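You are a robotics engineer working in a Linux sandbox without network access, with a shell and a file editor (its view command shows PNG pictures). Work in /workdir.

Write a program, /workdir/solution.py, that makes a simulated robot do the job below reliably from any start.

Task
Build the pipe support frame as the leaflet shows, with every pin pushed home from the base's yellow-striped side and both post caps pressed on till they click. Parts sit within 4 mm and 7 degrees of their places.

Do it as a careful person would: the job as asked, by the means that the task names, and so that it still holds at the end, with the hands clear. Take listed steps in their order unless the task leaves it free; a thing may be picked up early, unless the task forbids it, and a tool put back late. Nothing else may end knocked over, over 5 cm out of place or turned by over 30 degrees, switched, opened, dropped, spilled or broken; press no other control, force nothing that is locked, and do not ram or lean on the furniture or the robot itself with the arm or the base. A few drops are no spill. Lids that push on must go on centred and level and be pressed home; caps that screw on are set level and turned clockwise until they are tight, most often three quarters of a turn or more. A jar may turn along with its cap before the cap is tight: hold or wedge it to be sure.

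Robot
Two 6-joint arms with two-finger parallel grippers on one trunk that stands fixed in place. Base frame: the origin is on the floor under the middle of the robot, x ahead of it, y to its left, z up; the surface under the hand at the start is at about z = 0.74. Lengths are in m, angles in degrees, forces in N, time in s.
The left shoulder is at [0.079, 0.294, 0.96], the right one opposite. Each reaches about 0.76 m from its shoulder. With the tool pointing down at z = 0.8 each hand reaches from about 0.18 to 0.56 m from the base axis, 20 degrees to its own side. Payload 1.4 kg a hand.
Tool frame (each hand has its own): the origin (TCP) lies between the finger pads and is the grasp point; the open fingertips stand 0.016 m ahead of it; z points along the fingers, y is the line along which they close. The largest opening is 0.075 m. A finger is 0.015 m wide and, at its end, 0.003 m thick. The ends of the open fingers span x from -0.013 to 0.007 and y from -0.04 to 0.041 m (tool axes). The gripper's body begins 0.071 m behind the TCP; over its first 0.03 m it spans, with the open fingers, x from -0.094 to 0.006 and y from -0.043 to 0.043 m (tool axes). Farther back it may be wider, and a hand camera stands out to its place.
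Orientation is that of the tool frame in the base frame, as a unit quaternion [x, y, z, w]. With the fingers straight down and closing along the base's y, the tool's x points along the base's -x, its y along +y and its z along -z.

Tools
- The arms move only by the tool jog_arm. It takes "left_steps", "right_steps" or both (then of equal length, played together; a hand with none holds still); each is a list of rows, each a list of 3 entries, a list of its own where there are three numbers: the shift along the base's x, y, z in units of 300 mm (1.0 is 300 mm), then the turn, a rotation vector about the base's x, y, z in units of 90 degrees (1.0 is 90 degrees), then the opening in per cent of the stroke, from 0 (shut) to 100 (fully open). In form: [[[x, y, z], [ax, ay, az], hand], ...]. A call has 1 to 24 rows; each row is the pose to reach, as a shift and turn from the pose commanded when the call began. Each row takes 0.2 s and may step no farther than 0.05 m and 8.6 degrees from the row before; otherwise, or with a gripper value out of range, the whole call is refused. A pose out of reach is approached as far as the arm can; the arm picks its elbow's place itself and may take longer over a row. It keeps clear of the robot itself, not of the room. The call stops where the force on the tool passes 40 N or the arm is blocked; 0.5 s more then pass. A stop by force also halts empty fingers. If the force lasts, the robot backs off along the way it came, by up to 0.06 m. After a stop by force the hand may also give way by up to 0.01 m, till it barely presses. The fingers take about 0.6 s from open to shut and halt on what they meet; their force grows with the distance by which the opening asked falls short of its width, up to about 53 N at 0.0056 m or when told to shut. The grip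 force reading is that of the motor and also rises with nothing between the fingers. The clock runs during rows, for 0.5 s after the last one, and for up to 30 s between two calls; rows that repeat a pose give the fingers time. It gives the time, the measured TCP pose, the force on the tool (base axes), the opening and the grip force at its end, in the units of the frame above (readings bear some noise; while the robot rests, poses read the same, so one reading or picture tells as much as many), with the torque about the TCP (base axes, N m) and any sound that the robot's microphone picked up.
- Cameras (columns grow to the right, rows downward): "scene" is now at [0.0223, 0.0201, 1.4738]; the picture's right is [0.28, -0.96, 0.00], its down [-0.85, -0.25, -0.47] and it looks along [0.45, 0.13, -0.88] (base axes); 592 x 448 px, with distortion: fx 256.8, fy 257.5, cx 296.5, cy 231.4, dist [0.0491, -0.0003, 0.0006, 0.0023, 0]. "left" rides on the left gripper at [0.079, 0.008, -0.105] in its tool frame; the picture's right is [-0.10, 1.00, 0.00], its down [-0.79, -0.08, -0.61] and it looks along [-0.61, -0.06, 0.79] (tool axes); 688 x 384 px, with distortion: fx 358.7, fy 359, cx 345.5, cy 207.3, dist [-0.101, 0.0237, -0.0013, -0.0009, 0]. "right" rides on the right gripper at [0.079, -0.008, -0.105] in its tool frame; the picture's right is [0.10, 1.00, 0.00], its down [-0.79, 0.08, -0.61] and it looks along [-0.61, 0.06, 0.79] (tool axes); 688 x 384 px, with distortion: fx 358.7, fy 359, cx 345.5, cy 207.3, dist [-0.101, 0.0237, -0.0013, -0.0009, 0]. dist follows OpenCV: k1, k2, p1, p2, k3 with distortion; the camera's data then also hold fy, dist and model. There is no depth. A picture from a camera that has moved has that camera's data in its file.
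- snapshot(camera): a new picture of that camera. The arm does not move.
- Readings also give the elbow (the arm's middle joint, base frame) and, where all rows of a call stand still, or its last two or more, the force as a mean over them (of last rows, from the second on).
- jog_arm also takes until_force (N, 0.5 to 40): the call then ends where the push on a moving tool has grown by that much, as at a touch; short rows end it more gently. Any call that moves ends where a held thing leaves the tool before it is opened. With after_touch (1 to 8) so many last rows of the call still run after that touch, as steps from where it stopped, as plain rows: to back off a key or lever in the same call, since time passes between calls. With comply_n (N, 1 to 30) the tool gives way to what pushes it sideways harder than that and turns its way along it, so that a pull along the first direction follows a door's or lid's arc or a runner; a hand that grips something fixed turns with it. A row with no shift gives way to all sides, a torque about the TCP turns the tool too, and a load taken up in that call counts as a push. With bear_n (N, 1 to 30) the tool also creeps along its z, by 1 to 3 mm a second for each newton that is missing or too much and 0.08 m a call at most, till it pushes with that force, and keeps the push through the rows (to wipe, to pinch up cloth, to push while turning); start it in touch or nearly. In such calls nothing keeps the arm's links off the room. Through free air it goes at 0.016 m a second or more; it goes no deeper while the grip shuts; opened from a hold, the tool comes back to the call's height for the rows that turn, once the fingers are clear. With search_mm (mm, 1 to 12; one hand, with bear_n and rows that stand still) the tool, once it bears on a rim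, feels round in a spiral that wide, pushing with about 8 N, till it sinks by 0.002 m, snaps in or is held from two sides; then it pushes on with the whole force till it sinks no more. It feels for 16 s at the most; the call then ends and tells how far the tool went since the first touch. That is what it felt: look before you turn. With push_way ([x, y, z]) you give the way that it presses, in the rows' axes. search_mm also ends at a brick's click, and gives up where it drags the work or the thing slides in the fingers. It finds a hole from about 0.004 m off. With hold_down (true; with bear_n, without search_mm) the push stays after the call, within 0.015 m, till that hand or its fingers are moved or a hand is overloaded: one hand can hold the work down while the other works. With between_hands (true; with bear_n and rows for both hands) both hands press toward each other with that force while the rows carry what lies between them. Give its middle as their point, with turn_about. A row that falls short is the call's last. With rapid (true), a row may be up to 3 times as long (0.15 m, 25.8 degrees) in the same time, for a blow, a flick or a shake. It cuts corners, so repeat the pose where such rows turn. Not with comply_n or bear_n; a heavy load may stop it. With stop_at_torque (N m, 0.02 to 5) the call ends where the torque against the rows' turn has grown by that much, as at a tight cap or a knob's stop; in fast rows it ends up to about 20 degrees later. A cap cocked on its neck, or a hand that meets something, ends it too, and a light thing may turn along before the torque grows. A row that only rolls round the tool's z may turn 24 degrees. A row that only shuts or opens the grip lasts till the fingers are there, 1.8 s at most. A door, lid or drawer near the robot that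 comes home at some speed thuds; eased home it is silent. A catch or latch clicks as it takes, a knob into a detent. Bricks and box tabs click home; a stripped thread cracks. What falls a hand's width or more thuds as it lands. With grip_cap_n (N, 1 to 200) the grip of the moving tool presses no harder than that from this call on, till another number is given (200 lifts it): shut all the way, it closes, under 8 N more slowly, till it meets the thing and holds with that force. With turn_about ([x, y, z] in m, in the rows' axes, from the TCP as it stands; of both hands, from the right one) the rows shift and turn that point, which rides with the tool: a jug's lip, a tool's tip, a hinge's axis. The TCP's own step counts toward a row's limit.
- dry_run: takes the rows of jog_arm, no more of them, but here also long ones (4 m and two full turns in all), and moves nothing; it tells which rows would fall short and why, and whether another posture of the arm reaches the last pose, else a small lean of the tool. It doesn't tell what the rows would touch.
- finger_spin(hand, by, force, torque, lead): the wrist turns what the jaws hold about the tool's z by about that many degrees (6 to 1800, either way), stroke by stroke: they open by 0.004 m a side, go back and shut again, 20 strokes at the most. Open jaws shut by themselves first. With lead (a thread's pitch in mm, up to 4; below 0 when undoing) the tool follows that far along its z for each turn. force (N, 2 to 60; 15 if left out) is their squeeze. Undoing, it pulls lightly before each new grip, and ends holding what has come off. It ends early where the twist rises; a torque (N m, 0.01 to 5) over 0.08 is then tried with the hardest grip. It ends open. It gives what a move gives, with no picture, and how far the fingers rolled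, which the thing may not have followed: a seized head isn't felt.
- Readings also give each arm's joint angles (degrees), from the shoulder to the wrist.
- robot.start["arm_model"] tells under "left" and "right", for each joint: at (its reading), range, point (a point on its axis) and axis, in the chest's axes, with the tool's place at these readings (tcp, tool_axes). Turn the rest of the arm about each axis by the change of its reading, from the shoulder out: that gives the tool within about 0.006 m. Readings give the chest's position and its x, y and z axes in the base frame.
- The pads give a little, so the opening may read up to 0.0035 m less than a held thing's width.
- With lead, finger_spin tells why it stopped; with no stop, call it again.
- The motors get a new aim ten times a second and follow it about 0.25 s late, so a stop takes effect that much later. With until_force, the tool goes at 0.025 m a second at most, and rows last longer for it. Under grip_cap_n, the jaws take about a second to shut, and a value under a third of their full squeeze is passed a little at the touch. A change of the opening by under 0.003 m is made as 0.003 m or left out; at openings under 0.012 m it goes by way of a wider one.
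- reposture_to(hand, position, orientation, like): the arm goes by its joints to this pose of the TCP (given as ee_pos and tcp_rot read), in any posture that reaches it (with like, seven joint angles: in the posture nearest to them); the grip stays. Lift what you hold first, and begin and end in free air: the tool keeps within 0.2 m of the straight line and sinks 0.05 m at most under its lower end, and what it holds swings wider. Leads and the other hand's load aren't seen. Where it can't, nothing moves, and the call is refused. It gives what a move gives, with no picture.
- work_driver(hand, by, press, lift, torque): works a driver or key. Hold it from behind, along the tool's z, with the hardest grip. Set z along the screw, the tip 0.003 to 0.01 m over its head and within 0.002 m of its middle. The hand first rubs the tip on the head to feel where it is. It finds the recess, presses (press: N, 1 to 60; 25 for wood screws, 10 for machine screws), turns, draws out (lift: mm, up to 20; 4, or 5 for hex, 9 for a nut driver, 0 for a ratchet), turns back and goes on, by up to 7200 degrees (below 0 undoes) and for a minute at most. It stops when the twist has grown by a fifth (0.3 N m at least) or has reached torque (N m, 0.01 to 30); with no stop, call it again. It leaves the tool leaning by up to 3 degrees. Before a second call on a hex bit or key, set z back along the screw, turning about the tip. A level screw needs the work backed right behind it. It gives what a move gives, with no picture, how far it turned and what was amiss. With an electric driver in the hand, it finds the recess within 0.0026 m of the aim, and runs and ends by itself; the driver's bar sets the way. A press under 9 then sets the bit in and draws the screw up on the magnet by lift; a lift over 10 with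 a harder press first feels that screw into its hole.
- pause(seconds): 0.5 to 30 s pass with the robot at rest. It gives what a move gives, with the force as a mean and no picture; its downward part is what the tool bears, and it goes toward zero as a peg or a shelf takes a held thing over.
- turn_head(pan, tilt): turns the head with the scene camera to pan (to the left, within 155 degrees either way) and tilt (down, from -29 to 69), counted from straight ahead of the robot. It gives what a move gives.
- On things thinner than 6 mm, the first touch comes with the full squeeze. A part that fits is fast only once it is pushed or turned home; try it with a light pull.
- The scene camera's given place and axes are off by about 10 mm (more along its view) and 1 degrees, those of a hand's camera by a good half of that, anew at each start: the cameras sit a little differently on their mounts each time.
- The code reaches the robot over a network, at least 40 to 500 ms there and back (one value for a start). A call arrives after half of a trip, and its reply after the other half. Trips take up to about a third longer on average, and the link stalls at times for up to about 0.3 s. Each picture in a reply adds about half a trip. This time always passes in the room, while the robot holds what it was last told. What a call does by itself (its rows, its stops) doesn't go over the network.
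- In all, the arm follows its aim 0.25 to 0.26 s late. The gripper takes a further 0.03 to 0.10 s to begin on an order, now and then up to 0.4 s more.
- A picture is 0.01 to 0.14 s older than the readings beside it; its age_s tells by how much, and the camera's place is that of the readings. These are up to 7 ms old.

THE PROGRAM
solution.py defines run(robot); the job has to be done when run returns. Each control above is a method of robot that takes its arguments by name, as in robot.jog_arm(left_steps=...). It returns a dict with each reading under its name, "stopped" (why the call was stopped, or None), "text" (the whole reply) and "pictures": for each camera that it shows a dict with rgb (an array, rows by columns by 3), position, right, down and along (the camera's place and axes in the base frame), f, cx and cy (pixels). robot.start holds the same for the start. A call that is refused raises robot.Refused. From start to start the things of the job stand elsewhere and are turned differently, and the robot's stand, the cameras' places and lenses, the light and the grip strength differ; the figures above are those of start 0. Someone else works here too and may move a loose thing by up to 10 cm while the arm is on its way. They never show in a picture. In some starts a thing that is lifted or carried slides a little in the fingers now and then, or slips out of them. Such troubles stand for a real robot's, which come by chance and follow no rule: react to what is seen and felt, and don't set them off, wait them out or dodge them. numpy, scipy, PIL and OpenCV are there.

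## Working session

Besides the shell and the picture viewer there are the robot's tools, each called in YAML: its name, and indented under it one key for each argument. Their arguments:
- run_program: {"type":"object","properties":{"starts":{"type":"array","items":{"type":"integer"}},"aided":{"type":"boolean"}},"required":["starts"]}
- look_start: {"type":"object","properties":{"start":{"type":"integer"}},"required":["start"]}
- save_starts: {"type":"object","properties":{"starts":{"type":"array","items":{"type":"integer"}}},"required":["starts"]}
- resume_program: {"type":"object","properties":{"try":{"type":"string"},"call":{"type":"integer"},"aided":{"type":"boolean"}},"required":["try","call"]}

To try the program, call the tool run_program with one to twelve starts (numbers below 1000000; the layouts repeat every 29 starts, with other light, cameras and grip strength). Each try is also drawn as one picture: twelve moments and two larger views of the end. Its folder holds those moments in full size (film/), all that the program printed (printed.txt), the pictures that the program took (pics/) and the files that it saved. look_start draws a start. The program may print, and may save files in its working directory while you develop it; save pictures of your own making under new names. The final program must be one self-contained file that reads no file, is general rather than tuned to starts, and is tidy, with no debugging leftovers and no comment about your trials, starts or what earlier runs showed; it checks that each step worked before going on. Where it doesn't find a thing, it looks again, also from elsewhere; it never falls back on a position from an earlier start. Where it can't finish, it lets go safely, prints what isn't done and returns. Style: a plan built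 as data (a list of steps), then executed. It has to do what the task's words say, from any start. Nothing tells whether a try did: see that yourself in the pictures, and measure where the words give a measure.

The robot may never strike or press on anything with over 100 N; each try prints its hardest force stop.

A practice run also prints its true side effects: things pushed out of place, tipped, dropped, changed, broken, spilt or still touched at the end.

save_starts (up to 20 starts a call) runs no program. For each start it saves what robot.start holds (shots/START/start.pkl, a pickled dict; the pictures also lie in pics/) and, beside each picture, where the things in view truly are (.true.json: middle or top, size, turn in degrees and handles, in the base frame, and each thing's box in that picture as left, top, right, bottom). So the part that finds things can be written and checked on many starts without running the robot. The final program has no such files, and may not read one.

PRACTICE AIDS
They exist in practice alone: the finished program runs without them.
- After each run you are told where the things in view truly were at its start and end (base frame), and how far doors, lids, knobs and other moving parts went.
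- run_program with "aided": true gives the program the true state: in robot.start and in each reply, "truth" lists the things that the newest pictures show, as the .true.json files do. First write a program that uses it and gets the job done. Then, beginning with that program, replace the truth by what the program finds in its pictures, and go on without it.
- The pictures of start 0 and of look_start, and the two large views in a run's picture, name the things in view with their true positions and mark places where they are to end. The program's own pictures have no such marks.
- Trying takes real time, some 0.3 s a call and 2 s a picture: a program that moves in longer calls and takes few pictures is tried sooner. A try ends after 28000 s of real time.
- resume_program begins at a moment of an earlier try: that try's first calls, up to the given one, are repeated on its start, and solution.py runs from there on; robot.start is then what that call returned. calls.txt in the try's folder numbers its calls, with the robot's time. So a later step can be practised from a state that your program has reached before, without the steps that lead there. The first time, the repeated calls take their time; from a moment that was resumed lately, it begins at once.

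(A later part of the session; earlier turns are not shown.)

```bash
cd /workdir; cat src/78_build.py src/85_plan.py
```

```text
# ---------------------------------------------------------------- building the frame

@dataclass
class Fitting:
    """How a kind of part goes into its place. Lengths are in mm."""
    noses: list         # the points that go in first
    sure: float         # the doubt about them that will do for a try
    pitch: float        # between the spots that are tried when they miss
    enough: float       # how far short of home the part may be let go
    home: float         # how far short of home it may seem to be
    seated: np.ndarray  # how it may lie in its place
    forces: tuple       # the presses (N) that are tried in turn to bring it home


FITTINGS = {
    "post": Fitting([(0, 0, 0)], 1.3, 4, 7, 2.5, spread((0.7, 0.7, 2), (0.8, 0.8, 1.5)), (4, 8)),
    "pin": Fitting([(PIN_TIP, 0, 0)], 0.8, 3, 12, 1.5, spread((3, 0.7, 0.7), (0.1, 1.5, 1.5)), (4, 8, 12)),
    "bar": Fitting([(-POST_X, 0, 0), (POST_X, 0, 0)], 0.5, 1.5, 7, 2, spread((1, 1, 2), (2, 0.7, 0.5)), (4, 8)),
    "cradle": Fitting([(0, 0, 0)], 0.8, 3, 6, 2, spread((1.5, 1, 2), (2, 1, 2)), (4, 8)),
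    "cap": Fitting([(0, 0, 0)], 0.6, 1.8, 5.5, 3, spread((1, 1, 2), (2, 2, 2)), (30, 34, 36)),
}
SHOVED = spread((1.5, 1.5, 0.01), (0.01, 0.01, 0.7))
ROCKED = spread((0.2, 0.2, 0.01), (0.3, 0.3, 0.3))
SITES = [(x, y, skew) for x in (0.445, 0.46, 0.43) for y, skew in ((0.03, 8), (0, 8), (0.045, 0), (-0.03, 8), (0.02, 18))]
EASY = 20
AROUND = [radius * np.array([np.cos(a * DEG), np.sin(a * DEG)])
          for radius, first in ((1, 0), (1.75, 30)) for a in first + np.array([0, 180, 60, 240, 120, 300])]


class Builder(Handler):
    def __init__(self, bench, slots):
        super().__init__(bench)
        self.slots = slots

    @property
    def base(self):
        return self.bench.of_kind("base")[0]

    def goal(self, slot):
        """Where the slot truly is, going by the parts that lead to it."""
        place = slot.place
        leaders = [self.belief.means[leader.part] for leader in slot.led_by]
        if len(leaders) == 1:
            place = leaders[0] @ inverse(slot.led_by[0].place) @ place
        elif leaders:
            left, right = (apply(leader, POST_LENGTH * MM * EZ) for leader in leaders)
            turn = np.arctan2(*(right - left)[1::-1])
            place = pose((*(left + right)[:2] / 2, place[2, 3]), EZ * turn)
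        return self.bench.place(self.base) @ place

    def way(self, slot):
        return self.bench.place(self.base)[:3, :3] @ slot.way

    def leaders(self, slot):
        return [leader.part for leader in slot.led_by] or [self.base]

    # ------------------------------------------------------------ getting ready

    def ease(self, place):
        """What the hardest places would cost the hands with the base standing at place; inf if one is out of reach."""
        loose = [thing for thing in self.bench.things if thing.loose]
        standing, total = [(place, self.base.shape.bulk)], 0
        if self.bench.gap_to_fixtures(self.base, place) < 0.01:
            return np.inf
        for slot in self.slots:
            goal, grips = place @ slot.place, GRIPS[slot.kind]
            if slot.kind != "cap" and np.isfinite(total):
                obstacles = self.bench.obstacles(but=[self.base, *loose], more=standing)
                total += min((put_costs(arm, grips, goal @ grips.twins, place[:3, :3] @ slot.way, slot.travel, obstacles,
                                        grips.costs < 1.8) + grips.costs[:, None]).min() for arm in self.bench.arms)
            standing.append((goal, SHAPES[slot.kind].bulk))
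        return total

    def choose_site(self):
        """The pose (x, y, yaw) in which the frame is best built: the base's own, if that will do."""
        place = self.bench.place(self.base)
        here = np.array([*place[:2, 3], heading(place)])
        if abs(wrap(here[2] + 90)) < 30 and self.ease(place) < EASY:
            return here
        middle = np.mean([self.bench.place(rack)[1, 3] for rack in self.bench.of_kind("rack")])
        side, rated = np.sign(middle), []
        for x, y, skew in SITES:
            site = np.array([x, middle + side * y, -90 - side * skew])
            rated.append((self.ease(flat_pose(*site)), site))
            if rated[-1][0] < EASY:
                break
        cost, site = min(rated, key=lambda pair: pair[0])
        if np.isinf(cost):
            raise Setback("there is no room to build")
        return site

    def set_up_base(self):
        """Brings the base's striped side round to the robot, with free room about it."""
        site = self.choose_site()
        mover, self.work_area = Mover(self.bench, self.base), [(flat_pose(*site), WORK_AREA)]
        hauls = mover.plan(site) if gap(self.bench.place(self.base), flat_pose(*site))[0] > MM else []
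        if hauls:
            self.clear(mover.swept(hauls))
        for haul in hauls:
            mover.haul(haul)
        distance, angle = gap(self.bench.place(self.base), flat_pose(*site))
        if distance > 0.012 or angle > 5:
            raise Setback("the base hasn't reached its place")

    # ------------------------------------------------------------ bringing a part

    def costs_at(self, slot, but):
        """What each arm's holds cost if they are to bring a part into the slot, by hold and twin."""
        grips = GRIPS[slot.kind]
        return {arm: put_costs(arm, grips, self.goal(slot) @ grips.twins, self.way(slot), slot.travel,
                               self.bench.obstacles(arm, but, arms=False), grips.every) for arm in self.bench.arms}

    def best_grasp(self, slot, parts, costs, but=()):
        later = {arm: cost.min(axis=1) for arm, cost in costs.items()}
        grasps = filter(None, (self.choose(part, later, but=but) for part in parts))
        return min(grasps, key=lambda g: g.cost + 3 * gap(self.bench.place(g.part), self.goal(slot))[0], default=None)

    def room_for(self, slot, arm, hold, costs):
        """The boxes that the hand and its load pass through at the slot."""
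        grips = GRIPS[slot.kind]
        goal = self.goal(slot) @ grips.twins[costs[arm][hold].argmin()]
        tools = put_sweeps(goal[None], self.way(slot), slot.travel, grips.holds[[hold]])[0, 0]
        return arm.swept(tools) + [(tool @ inverse(grips.holds[hold]), SHAPES[slot.kind].bulk) for tool in tools]

    def fetch(self, slot):
        """Takes up a part for the slot; gives the arm that holds it. If need be it makes room, or lays the part anew."""
        for _ in range(6):
            parts = [part for part in self.bench.of_kind(slot.kind) if part.loose]
            if not parts:
                raise Setback(f"no {slot.kind} is to be seen")
            costs = self.costs_at(slot, parts)
            if grasp := self.best_grasp(slot, parts, costs):
                self.take(grasp)
                return grasp.arm
            others = [part for part in self.bench.things if part.loose and part.kind != slot.kind]
            ideal = self.costs_at(slot, parts + others)
            if grasp := self.best_grasp(slot, parts, ideal, others):
                room = self.room_for(slot, grasp.arm, grasp.hold, ideal) + grasp.arm.swept(self.approach(grasp))
                self.clear(room, parts)
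            else:
                self.lay_anew(parts, {arm: cost.min(axis=1) for arm, cost in ideal.items()})
        raise Setback(f"no {slot.kind} can be taken")

    def tool_for(self, arm, slot, twin, short):
        """The tool's pose with its load short of home by so many m."""
        return pose(-self.way(slot) * short) @ self.goal(slot) @ twin @ inverse(self.belief.means[arm.load])

    def best_twin(self, arm, slot):
        twins, hold = GRIPS[slot.kind].twins, inverse(self.belief.means[arm.load])
        sweeps = put_sweeps(self.goal(slot) @ twins, self.way(slot), slot.travel, hold[None])[0]
        cost = arm.rate(sweeps, self.bench.obstacles(arm, arms=False), arm.width + 8, least=0)
        if np.isinf(cost.min()):
            raise Setback(f"the {slot.kind} sits badly in the fingers")
        return twins[(cost + 0.3 * np.abs(sweeps[:, 0, 2, 1])).argmin()]

    # ------------------------------------------------------------ putting it in

    def misfits(self, arm, slot):
        """For each nose of the load, the guess of how it stands to the nearest part that it is to meet."""
        found = []
        for nose in FITTINGS[slot.kind].noses:
            here = self.bench.guess(arm.load) @ pose(np.array(nose) * MM)
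            leader = min(self.leaders(slot), key=lambda part: gap(self.bench.place(part), here.mean)[0])
            there = self.bench.guess(leader)
            found.append((there @ (inverse(there.mean) @ here.mean)).inverse() @ here)
        return found

    def doubts_at_mouth(self, arm, slot):
        across = np.eye(6)
        along = self.bench.place(arm.load)[:3, :3].T @ self.way(slot)
        across[:3, :3] -= 0.7 * np.outer(along, along)
        return [size_of(across @ self.belief.doubt(guess) @ across.T) for guess in self.misfits(arm, slot)]

    def watch(self, eyes, arm, slot):
        """A look at the load and at what it is to meet; gives whether the load sits as it did."""
        pictures = [self.bench.snap(eye) for eye in eyes]
        for picture in pictures:
            for thing in dict.fromkeys([self.base, *self.leaders(slot)]):
                self.bench.measure(picture, thing)
        return self.check_load(arm, pictures)

    def line_up(self, arm, slot, twin, wary):
        """Holds the load just before the slot's mouth, with the other hand's camera helping where need be."""
        helper, fitting = self.bench.other(arm), FITTINGS[slot.kind]
        wary |= not self.watch([arm], arm, slot)
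        arm.settle(self.tool_for(arm, slot, twin, slot.travel + 9 * MM), 1.5)
        wary |= not self.watch([arm], arm, slot)
        for _ in range(2):
            doubts = self.doubts_at_mouth(arm, slot)
            if max(doubts) < fitting.sure * MM and not wary:
                break
            point = apply(self.bench.place(arm.load), np.array(fitting.noses[np.argmax(doubts)]) * MM)
            later = arm.bodies(arm.solve(self.tool_for(arm, slot, twin, 0)))
            view = self.bench.best_view(helper, point, [arm.load, *self.leaders(slot)], self.misfits(arm, slot), later)
            if view is None:
                break
            helper.opening = STROKE
            helper.travel(view)
            wary = not self.watch([helper, arm], arm, slot)

    def feed(self, arm, slot):
        """Slides the load in, and tries a little aside or aslant where it is held up; gives how far short it stays."""
        fitting, way = FITTINGS[slot.kind], self.way(slot)
        twin = self.best_twin(arm, slot)
        arm.travel(self.tool_for(arm, slot, twin, slot.travel + HOVER))
        across = np.linalg.svd(way[None])[2][1:]
        mouth = slot.travel - np.arange(-0.5, 10, 2.5) * MM
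        marks = np.r_[mouth[mouth > 0], beads(max(mouth[-1], 0), 0, 0.007)[1:], -np.arange(2, 8, 2) * MM]
        asides, slants, aside, slant = itertools.cycle(AROUND), itertools.cycle(AROUND), np.zeros(2), np.zeros(2)
        for attempt in range(len(AROUND) + 2):
            self.line_up(arm, slot, twin, attempt > 0)
            noses = apply(self.belief.means[arm.load], np.array(fitting.noses) * MM)
            pivot = pose(apply(self.tool_for(arm, slot, twin, slot.travel), noses.mean(axis=0)))
            change = pivot @ pose(aside @ across * fitting.pitch * MM, slant @ across * 2.5 * DEG) @ inverse(pivot)
            goal, along = change @ self.tool_for(arm, slot, twin, 0), change[:3, :3] @ way
            arm.run_up(goal, along, slot.travel + 2.5 * MM)
            arm.retreat = pose(-along * (slot.travel + HOVER)) @ goal
            short = arm.probe(goal, along, marks, noses)
            if short < fitting.enough * MM:
                return short
            arm.back_out()
            self.loosen_load(arm, GRIPPED)
            for leader in slot.led_by:
                self.belief.loosen(leader.part, ROCKED)
            if attempt and short > slot.travel - 0.014:
                aside = next(asides)
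            elif attempt:
                slant = next(slants)
        raise Setback(f"the {slot.kind} doesn't go in")

    def mount(self, slot):
        """Fills a slot and makes sure that the part is home."""
        if not slot.part:
            arm = self.fetch(slot)
            self.bench.clicked = False
            short = self.feed(arm, slot)
            self.bench.other(arm).park()
            arm.set_grip(arm.width + 9)
            slot.part, arm.retreat = arm.load, None
            place = inverse(self.bench.place(self.base)) @ self.goal(slot)
            self.bench.put(slot.part, self.base, pose(-slot.way * max(short, 0)) @ place, FITTINGS[slot.kind].seated)
            self.belief.loosen(self.base, SHOVED)
            arm.withdraw()
        self.secure(slot)

    # ------------------------------------------------------------ making sure

    def inspect(self, slot):
        """Looks at the part in a slot; gives how far it is short of home, aside (both in mm), and turned (degrees)."""
        part, seated = slot.part, FITTINGS[slot.kind].seated
        point = self.bench.place(part)[:3, 3] + (0.12 * EZ if slot.kind == "post" else 0)
        near, far = sorted(self.bench.arms, key=lambda arm: np.linalg.norm(arm.tool[:3, 3] - point))
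        for arm in (near, near, far, near):
            self.bench.other(arm).park()
            view = self.bench.best_view(arm, point, [part, self.base, *self.leaders(slot)], [self.belief[part]])
            if view is not None:
                arm.opening = STROKE
                arm.travel(view)
                if self.bench.look(arm, part, 6 * seated, dict.fromkeys([self.base, *self.leaders(slot)])):
                    off = step_between(self.goal(slot), self.bench.place(part))
                    way = slot.place[:3, :3].T @ slot.way
                    return -off[:3] @ way / MM, np.linalg.norm(np.cross(off[:3], way)) / MM, np.linalg.norm(off[3:]) / DEG
        raise Setback(f"the {slot.name} isn't to be seen")

    def press(self, slot, force):
        """Pushes a part towards home with the fingertips, no harder than force."""
        part, pushes, way = slot.part, PUSHES[slot.kind], self.way(slot)
        place = self.bench.place(part)
        short = max((self.goal(slot) - place)[:3, 3] @ way, 0)
        homes = pose(way * short) @ place @ pushes.twins
        options = []
        for arm in self.bench.arms:
            costs = put_costs(arm, pushes, homes, way, short + 5 * MM, self.bench.obstacles(arm, [part], arms=False), pushes.every)
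            costs += pushes.costs[:, None] + np.linalg.norm(arm.tool[:3, 3] - place[:3, 3])
            options.append((costs.min(), arm, *np.unravel_index(costs.argmin(), costs.shape)))
        cost, arm, hold, twin = min(options, key=lambda option: option[0])
        if np.isinf(cost):
            raise Setback(f"no finger reaches the {slot.name}")
        goal = homes[twin] @ pushes.holds[hold]
        self.bench.other(arm).park()
        arm.set_grip(pushes.widths[hold])
        arm.travel(pose(-way * (short + 5 * MM + HOVER)) @ goal)
        arm.retreat = arm.tool
        arm.run_up(goal, way, short + 5 * MM)
        short = arm.probe(goal, way, np.arange(short + 2 * MM, -0.012, -2.5 * MM), [FINGERTIP])
        touch = pose(-way * short) @ goal
        for push in np.arange(4, 1.8 * force, 4):
            felt = arm.push(arm.lean(touch, apply(touch, FINGERTIP), push * way), way)
            if self.bench.clicked or min(push, felt) >= force or gap(arm.tool, touch)[0] > (4 + 0.35 * push) * MM:
                break
        arm.swing(arm.solve(touch), touching=True, rows=3)
        arm.back_out()
        self.bench.put(part, self.base, inverse(self.bench.place(self.base)) @ pose(-way * max(short, 0)) @ self.goal(slot),
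                       FITTINGS[slot.kind].seated)
        self.belief.loosen(self.base, SHOVED)

    def secure(self, slot):
        """Inspects a part and presses it till it is home; one that sits wrong is left to be taken up again."""
        for force in (*FITTINGS[slot.kind].forces, None):
            short, aside, turned = self.inspect(slot)
            if slot.kind in ("cradle", "cap") and not self.bench.clicked and (aside > 2.8 or turned > 6 or short > 7):
                self.bench.put(slot.part, None, self.bench.place(slot.part), spread(1, 1))
                slot.part = None
                raise Setback(f"the {slot.name} sits askew")
            if short < (FITTINGS[slot.kind].home if force else 3) and turned < 6 and (self.bench.clicked or slot.kind != "cap"):
                return
            if force:
                self.press(slot, force)
        raise Setback(f"the {slot.name} isn't home")

    def let_go(self):
        """Frees both hands, puts down what they hold, and parks them."""
        for arm in self.bench.arms:
            if arm.load and arm.width < 8:
                self.bench.lose(arm.load)
            if not arm.load and arm.opening < arm.width:
                arm.set_grip(arm.width + 12)
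            if arm.retreat is not None:
                arm.back_out()
        for arm in sorted(self.bench.arms, key=lambda arm: bool(arm.load)):
            if arm.load:
                self.unload(arm)
            if not arm.parked:
                arm.withdraw()
                arm.park()


# ---------------------------------------------------------------- the plan

@dataclass
class Step:
    name: str
    action: object
    recovery: tuple     # what is done before each new try
    tries: int = 5


def make_plan(builder, surveyor):
    afresh = builder.let_go, surveyor.look_round
    return [Step("find the parts", surveyor.first_look, ()),
            Step("calibrate the arms", surveyor.calibrate, (builder.let_go, surveyor.first_look)),
            Step("look at each part from close by", surveyor.look_closer, afresh),
            Step("set the base up with its striped side to the robot", builder.set_up_base, afresh, 8),
            *(Step(f"fit the {slot.name}", partial(builder.mount, slot), afresh) for slot in builder.slots),
            *(Step(f"check the {slot.name}", partial(builder.mount, slot), afresh) for slot in builder.slots
              if slot.kind in ("pin", "cradle")),
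            Step("clear the hands", builder.let_go, ())]


def attempt(step, setbacks):
    """Carries a step out, starting afresh after each setback; gives whether it is done."""
    for count in range(step.tries):
        try:
            for action in (*(step.recovery if count else ()), step.action):
                action()
            return True
        except setbacks as why:
            print(f"{step.name}: {why}")
    return False


def run(robot):
    bench = Bench(robot)
    plan, setbacks = make_plan(Builder(bench, leaflet_slots()), Surveyor(bench)), (Setback, robot.Refused)
    for index, step in enumerate(plan):
        if not attempt(step, setbacks):
            attempt(plan[-1], setbacks)
            print("Not done: " + "; ".join(step.name for step in plan[index:]))
            return
    print("The frame is built.")
```

```bash
cd /workdir; cat src/65_survey.py; cat src/62_find.py
```

```text
# ---------------------------------------------------------------- knowing where everything is

COUNTS = {"rack": 2, "post": 2, "leaflet": 1, "base": 1, "bar": 2, "holder": 2, "cradle": 2, "cap": 2, "pin": 6}
ORDER = "rack", "pin", "leaflet", "base", "post", "bar", "holder", "cradle", "cap", "pin"
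LANDMARKS = "base", "rack", "bar"
HEAD_VIEWS = (0, 58), (12, 62), (-12, 55)
GRID = 4 * MM
CLOSE = 0.48
JOB_MARGIN = 0.23


@dataclass
class Lie:
    """Some ways in which a kind of thing may lie."""
    rests: list
    yaws: range
    support: float      # the share of its edges that has to show
    stride: int = 1     # how coarsely to look
    tip: float = 0.05   # how far it may tip, in degrees
    two_ways: bool = False

    def turns(self):
        return [spin(EZ, yaw) @ rest for rest in self.rests for yaw in self.yaws]

    def doubt(self, mm):
        return spread((mm, mm, 0.3 + self.tip), (self.tip, self.tip, self.yaws.step))


@dataclass
class Find:
    worth: float
    lie: Lie
    place: np.ndarray
    found: Fit
    sure: bool


def leaning_post(degrees):
    height = POST_LENGTH / 2 * abs(np.sin(degrees * DEG)) + POST_HALF * np.cos(degrees * DEG)
    return shift(z=height * MM) @ spin(EY, 90 - degrees) @ shift(z=-POST_LENGTH / 2 * MM)


def leaning_pin(degrees):
    return shift(z=(PIN_TIP * abs(np.sin(degrees * DEG)) + (2 if degrees > 0 else 8)) * MM) @ spin(EY, degrees)


LIES = {
    "rack": [Lie([np.eye(4)], range(-3, 4, 3), 0.4)],
    "post": [Lie(RESTS["post"][:1], range(0, 90, 13), 0.5),
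             Lie([leaning_post(degrees) for degrees in (0, -15, 15, -30, 30, 45)], range(0, 360, 8), 0.58, tip=8, two_ways=True)],
    "leaflet": [Lie([spin(EY, LEAFLET_LEAN)], range(-24, 25, 3), 0.5, stride=2, tip=0.5)],
    "base": [Lie([np.eye(4)], range(0, 360, 5), 0.55, stride=2, two_ways=True)],
    "bar": [Lie(RESTS["bar"][:1], range(0, 180, 4), 0.62), Lie(RESTS["bar"][1:], range(0, 180, 4), 0.66)],
    "holder": [Lie([np.eye(4)], range(-3, 4, 3), 0.4)],
    "cradle": [Lie(RESTS["cradle"][:1], range(0, 180, 15), 0.55), Lie(RESTS["cradle"][1:], range(0, 360, 15), 0.55)],
    "cap": [Lie(RESTS["cap"][:1], range(0, 90, 15), 0.65), Lie(RESTS["cap"][1:2], range(0, 90, 15), 0.65),
            Lie(RESTS["cap"][2:], range(0, 360, 15), 0.75, tip=5)],
    "pin": [Lie([RESTS["pin"][0], *map(leaning_pin, (-15, -30, 20))], range(0, 360, 10), 0.55, tip=6)],
}
IN_RACK = Lie([np.eye(4)], range(0, 1, 3), 0.5, tip=1)


class Surveyor:
    def __init__(self, bench):
        self.bench, self.belief = bench, bench.belief
        self.head_views, self.vacated = itertools.cycle(HEAD_VIEWS), []
        self.grid = np.stack(np.meshgrid(np.arange(0.12, 0.85, GRID), np.arange(-0.8, 0.8, GRID), TABLE, indexing="ij"), -1)[:, :, 0]

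    def map_table(self, sighting):
        """Takes the table top to be the hull of its wood, and the job to end a little beyond its racks."""
        wood = sighting.read(None, Marks(WOOD, 1, [NOWHERE]), np.eye(4), self.grid.reshape(-1, 3))[0] > 0.5
        wood = cv2.morphologyEx(wood.reshape(self.grid.shape[:2]).astype(np.uint8), cv2.MORPH_OPEN, np.ones((5, 5)))
        count, labels = cv2.connectedComponents(wood)
        if count < 2:
            raise Setback("the table isn't to be seen")
        self.bench.table_edges = ConvexHull(self.grid[labels == 1 + np.bincount(labels.flat)[1:].argmax(), :2]).equations

    def fence_off(self):
        """Keeps the hands off the other job, which lies beyond the left rack."""
        end = max(self.bench.place(rack)[1, 3] for rack in self.bench.of_kind("rack")) + JOB_MARGIN
        self.bench.table_edges = np.vstack([self.bench.table_edges, (0, 1, 0.04 - end)])
        self.bench.keep_out = [(np.eye(4), np.array([((0, 1), (end, 1), (TABLE, TABLE + 0.06)),
                                                     ((0.35, 1), (end + 0.15, 1), (TABLE, TABLE + 0.3))]))]

    def candidates(self, sighting, thing):
        """For each way in which the thing may lie, the likeliest first: that way, and the places that its colours suit."""
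        if thing.kind == "pin":
            seats = [self.bench.place(rack) @ seat for rack in self.bench.of_kind("rack") for seat in RACK_SEATS]
            yield IN_RACK, [seat for seat in seats if np.prod(sighting.rate(thing, seat)) > 0.1]
            if len(self.bench.of_kind("post")) < COUNTS["post"]:
                return
        others = [other for other in self.bench.things if other is not thing and other.kind in ("base", "bar", "holder", thing.kind)]
        others += self.bench.of_kind({"holder": "rack", "post": "pin"}.get(thing.kind))
        obstacles = Obstacles([(shift(z=-2.5 * MM) @ place, bulk) for place, bulk in self.bench.bodies(others)])
        for lie in LIES[thing.kind]:
            spots = self.grid[::lie.stride, ::lie.stride].reshape(-1, 3)
            places = sighting.likely_places(thing, lie, spots[self.bench.table_room(spots) > -0.03])
            apart = (place for place in places if obstacles.room([(place[None], 0.85 * thing.shape.skin, 0)])[0] > -2 * MM)
            turns = (np.eye(4), REVERSALS[thing.kind]) if lie.two_ways else (np.eye(4),)
            yield lie, (place @ turn for place in itertools.islice(apart, 6) for turn in turns)

    def appraise(self, sighting, thing, lie, place):
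        """Fits a thing near a place that its colours suit; gives None if the picture doesn't bear it out."""
        bench, picture, camera = self.bench, sighting.picture, sighting.camera
        sight = place[:3, 3] - camera[:3, 3]
        cov = lie.doubt(3 * lie.stride) + block_diag(np.outer(sight, sight) / 80 ** 2, spread(0, (0.7, 0.7, 0))[3:, 3:])
        bench.screen_off(picture, camera, bench.screens(picture.arm, [thing]), place, thing.shape, 20)
        shape = FULL_RACK if thing.kind == "rack" else thing.shape
        found = fit(picture, shape, inverse(camera) @ place, in_axes(place, cov))
        score, share = sighting.rate(thing, camera @ found.place)
        close = bool(picture.arm) and np.linalg.norm(sight) < CLOSE
        needed = lie.support * (1 if picture.arm else 0 if lie is IN_RACK else 0.9)
        if share > 0.4 and score > 0.3 and found.support >= needed and found.points > 40:
            lead = sighting.lead(thing, camera @ found.place) if lie.two_ways else 0
            sure = close and share > 0.6 and (lead > 0.3 or not lie.two_ways)
            return Find(found.worth + 0.5 * score + 0.3 * share + 0.2 * min(lead, 0), lie, place, found, sure)

    def search(self, sighting, thing):
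        """Puts a thing where a picture shows it best; gives whether it does show it."""
        best, known = None, thing in self.bench.things and thing.kind != "leaflet"
        for lie, places in self.candidates(sighting, thing):
            finds = filter(None, (self.appraise(sighting, thing, lie, place) for place in places))
            find = max((find for find in finds if find.sure or not known), key=lambda find: find.worth, default=None)
            if find and (not best or find.worth > best.worth + (0.12 if find.sure else 0.25)):
                best = find
            if best and (best.worth > 1.3 or lie is IN_RACK):
                break
        if best:
            self.bench.put(thing, None, best.place, in_axes(best.place, best.lie.doubt(30)))
            guess = self.bench.eye(sighting.picture).inverse() @ self.bench.guess(thing)
            self.belief.learn(guess, best.found, FIT_FLOOR if best.sure else spread(2, 1.5))
            thing.credit = int(best.sure or thing.kind in ("rack", "leaflet"))
            sighting.redraw()
        return bool(best)

    def review(self, sighting, thing):
        """Checks a thing against a picture. One that isn't sure is found afresh from close by, or given up."""
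        place = self.bench.place(thing)
        score, share = sighting.rate(thing, place)
        if share > 0.7 and score < 0.1:
            thing.credit = min(thing.credit, 0) - 1
        close = sighting.picture.arm and np.linalg.norm((sighting.camera - place)[:3, 3]) < CLOSE
        if share > 0.7 and thing.credit < 1 and (close or thing.kind == "leaflet") and not self.search(sighting, thing):
            thing.credit -= 1
            if thing.credit < -2:
                self.vacated.append(place[:3, 3])
                self.bench.lose(thing)
                sighting.redraw()

    def scan(self, sighting, kinds=ORDER):
        """Checks the things of some kinds against a picture, and looks in it for those that are missing."""
        for kind in kinds:
            for thing in self.bench.of_kind(kind):
                if thing.parent is None and (kind not in ("rack", "holder") or thing.credit < 1):
                    self.review(sighting, thing)
            while sum(thing.credit >= 0 for thing in self.bench.of_kind(kind)) < COUNTS[kind]:
                if not self.search(sighting, Thing(kind)):
                    break
            if sum(thing.credit > 0 for thing in self.bench.of_kind(kind)) >= COUNTS[kind]:
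                for thing in self.bench.of_kind(kind):
                    if thing.credit < 1:
                        self.bench.lose(thing)
                        sighting.redraw()

    def unknown(self):
        """The layer over the table in which things may stand unseen, and distances to look from."""
        tall = len(self.bench.of_kind("post")) < COUNTS["post"]
        layer = np.array([((0.17, 1), (-1, 1), (TABLE, TABLE + (POST_LENGTH * MM if tall else 0.04)))])
        return [(np.eye(4), layer)], np.array((0.36, 0.43) if tall else (0.27, 0.33))

    def overview(self):
        pan, tilt = next(self.head_views)
        self.bench.robot.turn_head(pan=pan, tilt=tilt)
        return Sighting(self.bench, self.bench.snap())

    def first_look(self):
        """Takes both hands up and aside, and finds what the scene camera can."""
        for arm in self.bench.arms:
            if not arm.parked:
                arm.glide(shift(z=max(0, 0.99 - arm.tool[2, 3])) @ arm.tool)
                arm.swing(arm.solve(arm.parking))
        sighting = self.overview()
        self.map_table(sighting)
        self.scan(sighting, ["rack"])
        if self.bench.of_kind("rack"):
            self.fence_off()
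        self.scan(sighting)
        for kind in ("rack", "base", "leaflet"):
            if len(self.bench.of_kind(kind)) < COUNTS[kind]:
                raise Setback(f"a {kind} isn't to be seen")

    def calibrate(self):
        """Lets each hand's camera look at the bench from unlike postures, which shows the flaws of its arm."""
        bench = self.bench
        base = bench.of_kind("base")[0]
        for arm in bench.arms:
            bench.other(arm).park()
            rack = max(bench.of_kind("rack"), key=lambda thing: arm.side * bench.place(thing)[1, 3])
            visited, pictures, seen = [], [], 0
            for target in (base, base, rack, base, rack, base):
                layer, distances = self.unknown()
                tools = bench.viewpoints(arm, bench.place(target)[:3, 3], distances + 0.04, layer)
                joints = arm.solve(tools)
                if visited:
                    novelty = np.linalg.norm(joints[:, None] - visited, axis=2).min(axis=1)
                else:
                    novelty = -np.linalg.norm(joints - arm.joints, axis=1)
                if len(tools):
                    arm.travel(tools[novelty.argmax()], layer)
                visited.append(arm.joints)
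                pictures.append(bench.snap(arm))
                if bench.measure(pictures[-1], target):
                    seen += 1
                    for thing in bench.things:
                        if thing is not target and thing.kind in LANDMARKS:
                            bench.measure(pictures[-1], thing)
            bench.measure_hand(arm, pictures)
            if seen < 3:
                raise Setback(f"the {arm.name} hand's camera doesn't find the base")
        bench.caution = 1

    def peer_at(self, shape, place):
        """Scans a hand's picture from where as much as can be of a shape at place would show."""
        bench, point = self.bench, apply(place, shape.skin.mean(axis=0))
        there = [thing for thing in bench.things if thing.shape is shape and gap(bench.place(thing), place)[0] < MM]
        views, (layer, distances) = [], self.unknown()
        for arm in bench.arms:
            picture, screens = bench.lenses[arm.name], bench.screens(arm, there)
            tools = bench.viewpoints(arm, point, distances, layer) if arm.side * point[1] > -0.1 else []
            for tool in tools:
                camera = tool @ self.belief.means[arm, "camera"]
                bench.screen_off(picture, camera, screens, place, shape)
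                share = Outline(picture, shape, inverse(camera) @ place).share
                views.append((share - 0.3 * gap(tool, arm.tool)[0] + 0.15 * bench.rng.random(), arm, tool))
        if views:
            _, arm, tool = max(views, key=lambda view: view[0])
            bench.other(arm).park()
            arm.opening = STROKE
            arm.travel(tool, layer)
            picture = bench.snap(arm)
            for thing in bench.things:
                if thing.credit > 0 and thing.kind != "leaflet":
                    bench.measure(picture, thing)
            self.scan(Sighting(bench, picture), [kind for kind in ORDER if kind != "leaflet"])

    def look_closer(self):
        """Looks at each thing that isn't sure from close by, and then all over the table while a part is missing."""
        bench = self.bench
        sweep = self.grid[33::45, ::55].reshape(-1, 3)
        sweep = sorted(sweep[bench.table_room(sweep) > -0.03], key=lambda point: point[1])
        tries = Counter()
        for _ in range(40):
            unsure = [thing for thing in bench.things if thing.credit < 1 and tries[thing] < 4]
            if unsure:
                hand = min(bench.arms, key=lambda arm: arm.parked).tool
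                thing = min(unsure, key=lambda thing: gap(bench.place(thing), hand)[0])
                tries[thing] += 1
                self.peer_at(thing.shape, bench.place(thing))
            elif sweep and any(len(bench.of_kind(kind)) < COUNTS[kind] for kind in (*GRIPS, "holder")):
                self.peer_at(SHAPES["cap"], pose((self.vacated or sweep).pop()))
            else:
                break
        self.vacated = []

    def look_round(self):
        self.scan(self.overview())
        self.look_closer()


# ---------------------------------------------------------------- finding things by their colours

WOOD, GREY, RED, NEAR_RED, BLUE, AMBER, DARK, BRIGHT_LINE = range(8)
NOWHERE = np.zeros(3)
WEARERS = {RED: ("pin", "post"), NEAR_RED: ("pin", "post"), BLUE: ("cradle",),
           BRIGHT_LINE: ("pin", "post", "bar", "holder", "leaflet")}


def ramp(values, low, high):
    return np.clip(2 * (values - low) / (high - low) - 1, -1, 1)


def colour_maps(picture, blur):
    """How much each pixel is of each colour, from -1 to 1, going by the colour of the table top."""
    red, green, blue = np.moveaxis(np.log(picture.smooth + 8), 2, 0)
    tan = (red - blue > 0.3) & (np.abs(red - green - 0.27) < 0.23) & (green > 3.9)
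    if tan.mean() < 0.03:
        return np.zeros((8, *red.shape), np.float32)
    warm = (red - blue) / np.median((red - blue)[tan])
    pink, bright = red - green - warm * np.median((red - green)[tan]), green - np.median(green[tan])
    reds = ramp(cv2.GaussianBlur(pink, (0, 0), 0.6), 0.03, 0.12)
    small, large = (np.ones((2 * int(size * blur) + 1,) * 2) for size in (1, 7))
    maps = (np.minimum(ramp(warm, 0.4, 0.75), -reds),
            np.minimum(-ramp(warm, 0.35, 0.75), ramp(warm, -1.3, -0.6)),
            cv2.dilate(reds, small),
            cv2.dilate(reds, large),
            -ramp(warm, -1.1, -0.4),
            np.minimum(ramp(warm, 0.95, 1.35), -reds),
            -ramp(bright, -0.8, 0.2),
            ramp(cv2.dilate(cv2.morphologyEx(bright, cv2.MORPH_TOPHAT, large), small), 0.08, 0.3))
    return np.array([cv2.GaussianBlur(layer, (0, 0), blur / 2) for layer in maps])


class Marks:
    """Points of a thing (mm) at which a colour shows, or with a weight below 0, doesn't.

    A point counts where both of its normals face the camera, with a cosine of `slant` at least.
    """

    def __init__(self, colour, weight, points, first=NOWHERE, second=NOWHERE, slant=0.15):
        self.colour, self.weight, self.points, self.slant = colour, weight, np.array(points, float) * MM, slant
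        self.normals = [np.broadcast_to(normal, self.points.shape) for normal in (first, second)]


def lattice(x, y, z):
    return list(itertools.product(x, y, z))


def halo(colour, weight, limits, margin, count=2):
    """Marks just outside a box's outline, from whichever side it is seen."""
    limits, rows = np.array(limits, float), []
    for a, b in itertools.permutations(range(3), 2):
        for up_a, up_b, share in itertools.product((0, 1), (0, 1), (np.arange(count) + 0.5) / count):
            first, second = np.eye(3)[a] * (2 * up_a - 1), np.eye(3)[b] * (2 * up_b - 1)
            point = limits @ [1 - share, share]
            point[[a, b]] = limits[a, up_a], limits[b, up_b]
            rows.append((point + margin * (first + second), first, -second))
    return Marks(colour, weight, *map(np.array, zip(*rows)))


def post_rings():
    rows = [(apply(turn, (POST_HALF, dy, z + dz)), turn[:3, 0]) for turn in turns_about(EZ, 4) for z in RINGED_HOLES
            for dy, dz in ((-6.5, 0), (6.5, 0), (0, -6.5), (0, 6.5))]
    return Marks(RED, 3, *map(np.array, zip(*rows)), slant=0.4)


LETTERING = [Marks(BRIGHT_LINE, 0.7 * side, lattice(np.arange(-30, 31, 4), (-44 * side, -38 * side), [PLATE])) for side in (1, -1)]
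# The turns that leave a thing looking much the same.
REVERSALS = {"base": spin(EZ, 180), "post": shift(z=sum(RINGED_HOLES) * MM) @ spin(EX, 180)}
MARKS = {
    "post": [Marks(NEAR_RED, 0.5, lattice([0], [0], RINGED_HOLES)),
             Marks(BRIGHT_LINE, 1, [(x, y, POST_LENGTH) for x in (-14, 0, 14) for y in (-14, 0, 14) if x or y], EZ, slant=0.8),
             Marks(DARK, 0.5, lattice((-4, 4), (-4, 4), [POST_LENGTH]), EZ, slant=0.8), post_rings(),
             Marks(RED, -1, lattice([0], [0], (15, 30, 100, 170, 180))),
             Marks(GREY, 1, [(x, y, POST_LENGTH) for x in (-13.5, 0, 13.5) for y in (-13.5, 0, 13.5)]),
             Marks(DARK, 0.5, lattice((-10, 10), (-10, 10), [3])), halo(WOOD, 0.5, square(0, POST_HALF, 0, POST_LENGTH), 6)],
    "leaflet": [Marks(GREY, 1, lattice([0], (-195, 0, 195), (12, 70))),
                Marks(GREY, 1.5, lattice([0], np.arange(-200, 201, 50), (8, 40, 140, 270))),
                Marks(WOOD, 1, lattice([-12], np.arange(-200, 201, 40), [-5])),
                Marks(WOOD, 1, lattice([0], (-225, 225), (10, 35, 60)))],
    "base": [Marks(GREY, 1, lattice((-125, 0, 125), (-42, 42), [PLATE])),
             Marks(GREY, 1, lattice(np.linspace(-133, 133, 7), (-48, 0, 48), [PLATE])),
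             halo(GREY, -2, ((-140, 140), (-55, 55), (0, PLATE)), 7, 4),
             Marks(DARK, 0.5, lattice((-POST_X, POST_X), (-8, 8), (30, 50))), *LETTERING],
    "bar": [Marks(GREY, 1, lattice((-70, -25, 25, 70), [0], [BAR_HEIGHT])),
            Marks(GREY, 1, lattice((-65, -35, -15, 15, 35, 65), (-9, 9), [BAR_HEIGHT])),
            Marks(GREY, 1, lattice((-118, -100, -82, 82, 100, 118), (-18, 18), [BAR_HEIGHT])
                  + lattice((-118, 118), [0], [BAR_HEIGHT])),
            halo(GREY, -2, ((-120, 120), (-17, 17), (0, BAR_HEIGHT)), 7, 4),
            Marks(DARK, 0.5, lattice((-POST_X, POST_X), (-5, 5), [22]))],
    "rack": [Marks(RED, 3, lattice((-35, -25), (-52, 0, 52), [23])), Marks(RED, -1, lattice([-30], (-78, -26, 26, 78), [23])),
             Marks(GREY, 2, lattice((-10, 5, 30), (-52, 0, 52), [23])), Marks(WOOD, 1, lattice((0, 30), (-26, 26), [5]))],
    "holder": [Marks(AMBER, 2, lattice((-9, 9), (-9, 9), (15, 33))), Marks(DARK, 2, lattice((-9, 9), (-9, 9), (15, 33))),
               halo(DARK, -2, square(0, 21, 5, 36), 6), Marks(BRIGHT_LINE, 1, lattice((-28, 28), (-28, 28), [5.5]))],
    "cradle": [Marks(BLUE, 2, lattice((-15, 15), (-13, 13), (14, 22))), halo(BLUE, -1, ((-22, 22), (-19.5, 19.5), (0, 30)), 4)],
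    "cap": [Marks(GREY, 2, lattice((-13, 13), (-13, 13), (12, 20))), halo(GREY, -2, square(0, 18, CAP_PLUG - 3, CAP_HEIGHT), 5),
            Marks(DARK, 1, lattice((-13, 13), (-13, 13), (10, 16)))],
    "pin": [Marks(RED, 2, lattice((-37, -23), (-3, 3), [0])), halo(RED, -1, ((-PIN_TIP, PIN_HEAD), (-8, 8), (-8, 8)), 6),
            Marks(GREY, 2, lattice(np.arange(-12, 37, 6), [0], [0])),
            Marks(BRIGHT_LINE, 1, lattice(np.arange(-12, 37, 6), [0], [0]))],
}


class Sighting:
    """A picture as colours, with what is known to stand at each pixel and how far off."""

    def __init__(self, bench, picture):
        self.bench, self.picture = bench, picture
        width, height = picture.size
        self.rays = picture.rays(np.mgrid[:height, :width][::-1].reshape(2, -1).T).reshape(height, width, 3)
        self.camera = self.depths = self.owners = None
        self.redraw()
        self.maps = colour_maps(picture, max(0.7, 1.5 * MM * picture.focal[0] / (self.camera[2, 3] - TABLE + 0.05)))

    def redraw(self):
        bench, arm = self.bench, self.picture.arm
        self.camera = bench.eye(self.picture).mean
        self.depths, self.owners = np.full(self.rays.shape[:2], np.inf), np.full(self.rays.shape[:2], -1)
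        screens = bench.screens(arm) + ([(arm.tool, hand_solids(round(arm.width)), MM)] if arm else [])
        for owner, (place, solids, margin) in enumerate(screens):
            local = inverse(place) @ self.camera
            for solid in solids if solids is not SHAPES["rack"].solids else ():
                corners = apply(inverse(local), solid.corners)
                pixels = self.picture.project(corners)
                low, high = np.maximum([pixels.min(axis=0) - 12, pixels.max(axis=0) + 12], 0).astype(int)
                window = np.s_[low[1]:high[1], low[0]:high[0]] if corners[:, 2].min() > 0.02 else np.s_[:, :]
                rays = self.rays[window]
                if rays.size and corners[:, 2].max() > 0:
                    depths = 2 * solid.entry(local[:3, 3], apply(local, 2 * rays.reshape(-1, 3)), margin + 2 * MM)
                    depths = depths.reshape(rays.shape[:2])
                    self.owners[window][depths < self.depths[window]] = owner
                    self.depths[window] = np.minimum(self.depths[window], depths)

    def read(self, thing, marks, turn, spots):
        """For a thing turned so, at each of the spots: how some marks agree, the share that shows, and whether any could."""
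        eye = (self.camera[:3, 3] - spots - turn[:3, 3]) @ turn[:3, :3]
        facing = np.all([unit(eye) @ normal.T >= marks.slant * normal.any(axis=1) for normal in marks.normals], axis=0)
        points = (apply(turn, marks.points) - self.camera[:3, 3]) @ self.camera[:3, :3] + (spots @ self.camera[:3, :3])[:, None]
        pixels = np.rint(self.picture.project(points)).astype(int)
        inside = np.clip(pixels, 0, self.picture.size - 1)
        at = inside[..., 1], inside[..., 0]
        free = self.depths[at] > (points[..., 2] if marks.colour in WEARERS else 9)
        free &= ~np.isin(self.owners[at], [i for i, other in enumerate(self.bench.things) if other.kind in WEARERS.get(marks.colour, ())])
        if thing in self.bench.things:
            free |= self.owners[at] == self.bench.things.index(thing)
        shows = facing & free & (inside == pixels).all(axis=2) & (points[..., 2] > 0.02)
        count = np.maximum(facing.sum(axis=1), 1)
        return (self.maps[marks.colour][at] * shows).sum(axis=1) / count * marks.weight, shows.sum(axis=1) / count, facing.any(axis=1)

    def rate(self, thing, place):
        """How well the colours that show agree with a thing at place (-1 to 1), and the share of it that shows."""
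        scores, shares, live = np.hstack([self.read(thing, marks, place, np.zeros((1, 3))) for marks in MARKS[thing.kind]])
        weights = live * np.abs([marks.weight for marks in MARKS[thing.kind]])
        return scores.sum() / max(shares @ weights, 1e-6), min(shares[0], shares @ weights / weights.sum())

    def lead(self, thing, place):
        """By how much (-2 to 2) the colours favour a thing at place over the same thing reversed."""
        if thing.kind == "base":
            return sum(self.read(thing, marks, place, np.zeros((1, 3)))[0][0] for marks in LETTERING) / 0.7
        local = inverse(self.camera) @ place
        local = settle(self.picture, DRILLING, local, local, spread(20, (10, 10, 2))).place
        return self.footing(local) - self.footing(local @ REVERSALS["post"])

    def footing(self, local):
        """How plainly (-1 to 1) a post's metal goes on past its first hole as it does at the foot: 24 mm, not 20."""
        face = min((local @ turn for turn in turns_about(EZ, 4)), key=lambda face: face[:3, 0] @ face[:3, 3])
        points = apply(face, np.array(lattice([POST_HALF], (-8, -4, 0, 4, 8), POST_HOLES[0] - np.array((16, 22, 27)))) * MM)
        shows = self.picture.shows(points).reshape(-1, 3).all(axis=1)
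        pixels = self.picture.project(points).reshape(-1, 3, 2)
        metal, between, beyond = np.swapaxes(np.log(self.picture.sample(pixels) + 8), 0, 1)
        plain = np.minimum(np.linalg.norm(pixels[:, 0] - pixels[:, 2], axis=1) / 8, 1) ** 2
        step = beyond - metal
        return np.mean(shows * plain * np.clip(((beyond + metal - 2 * between) * step).sum(axis=1) / ((step ** 2).sum(axis=1) + 0.1), -1, 1))

    def likely_places(self, thing, lie, spots):
        """Unlike places whose colours suit a thing, the best first, among a lie's turns at some spots."""
        found, (key, *others) = [], MARKS[thing.kind]
        seen = self.picture.project(apply(inverse(self.camera), spots))
        spots = spots[((seen > -30) & (seen < self.picture.size + 30)).all(axis=1)]
        for turn in lie.turns():
            scores = self.read(thing, key, turn, spots)[0]
            live = np.flatnonzero(scores > 0.2 * key.weight)
            scores = scores[live] + sum(self.read(thing, marks, turn, spots[live])[0] for marks in others)
            found += [(scores[i], turn, spots[live[i]]) for i in np.argsort(-scores)[:40]]
        places, total = [], sum(abs(marks.weight) for marks in MARKS[thing.kind])
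        for score, turn, spot in sorted(found, key=lambda entry: -entry[0])[:1500]:
            place = pose(spot) @ turn
            if score > 0.15 * total and all(np.abs(apply(place - other, thing.shape.skin)).max() > 0.012 for other in places):
                places.append(place)
                yield place
```

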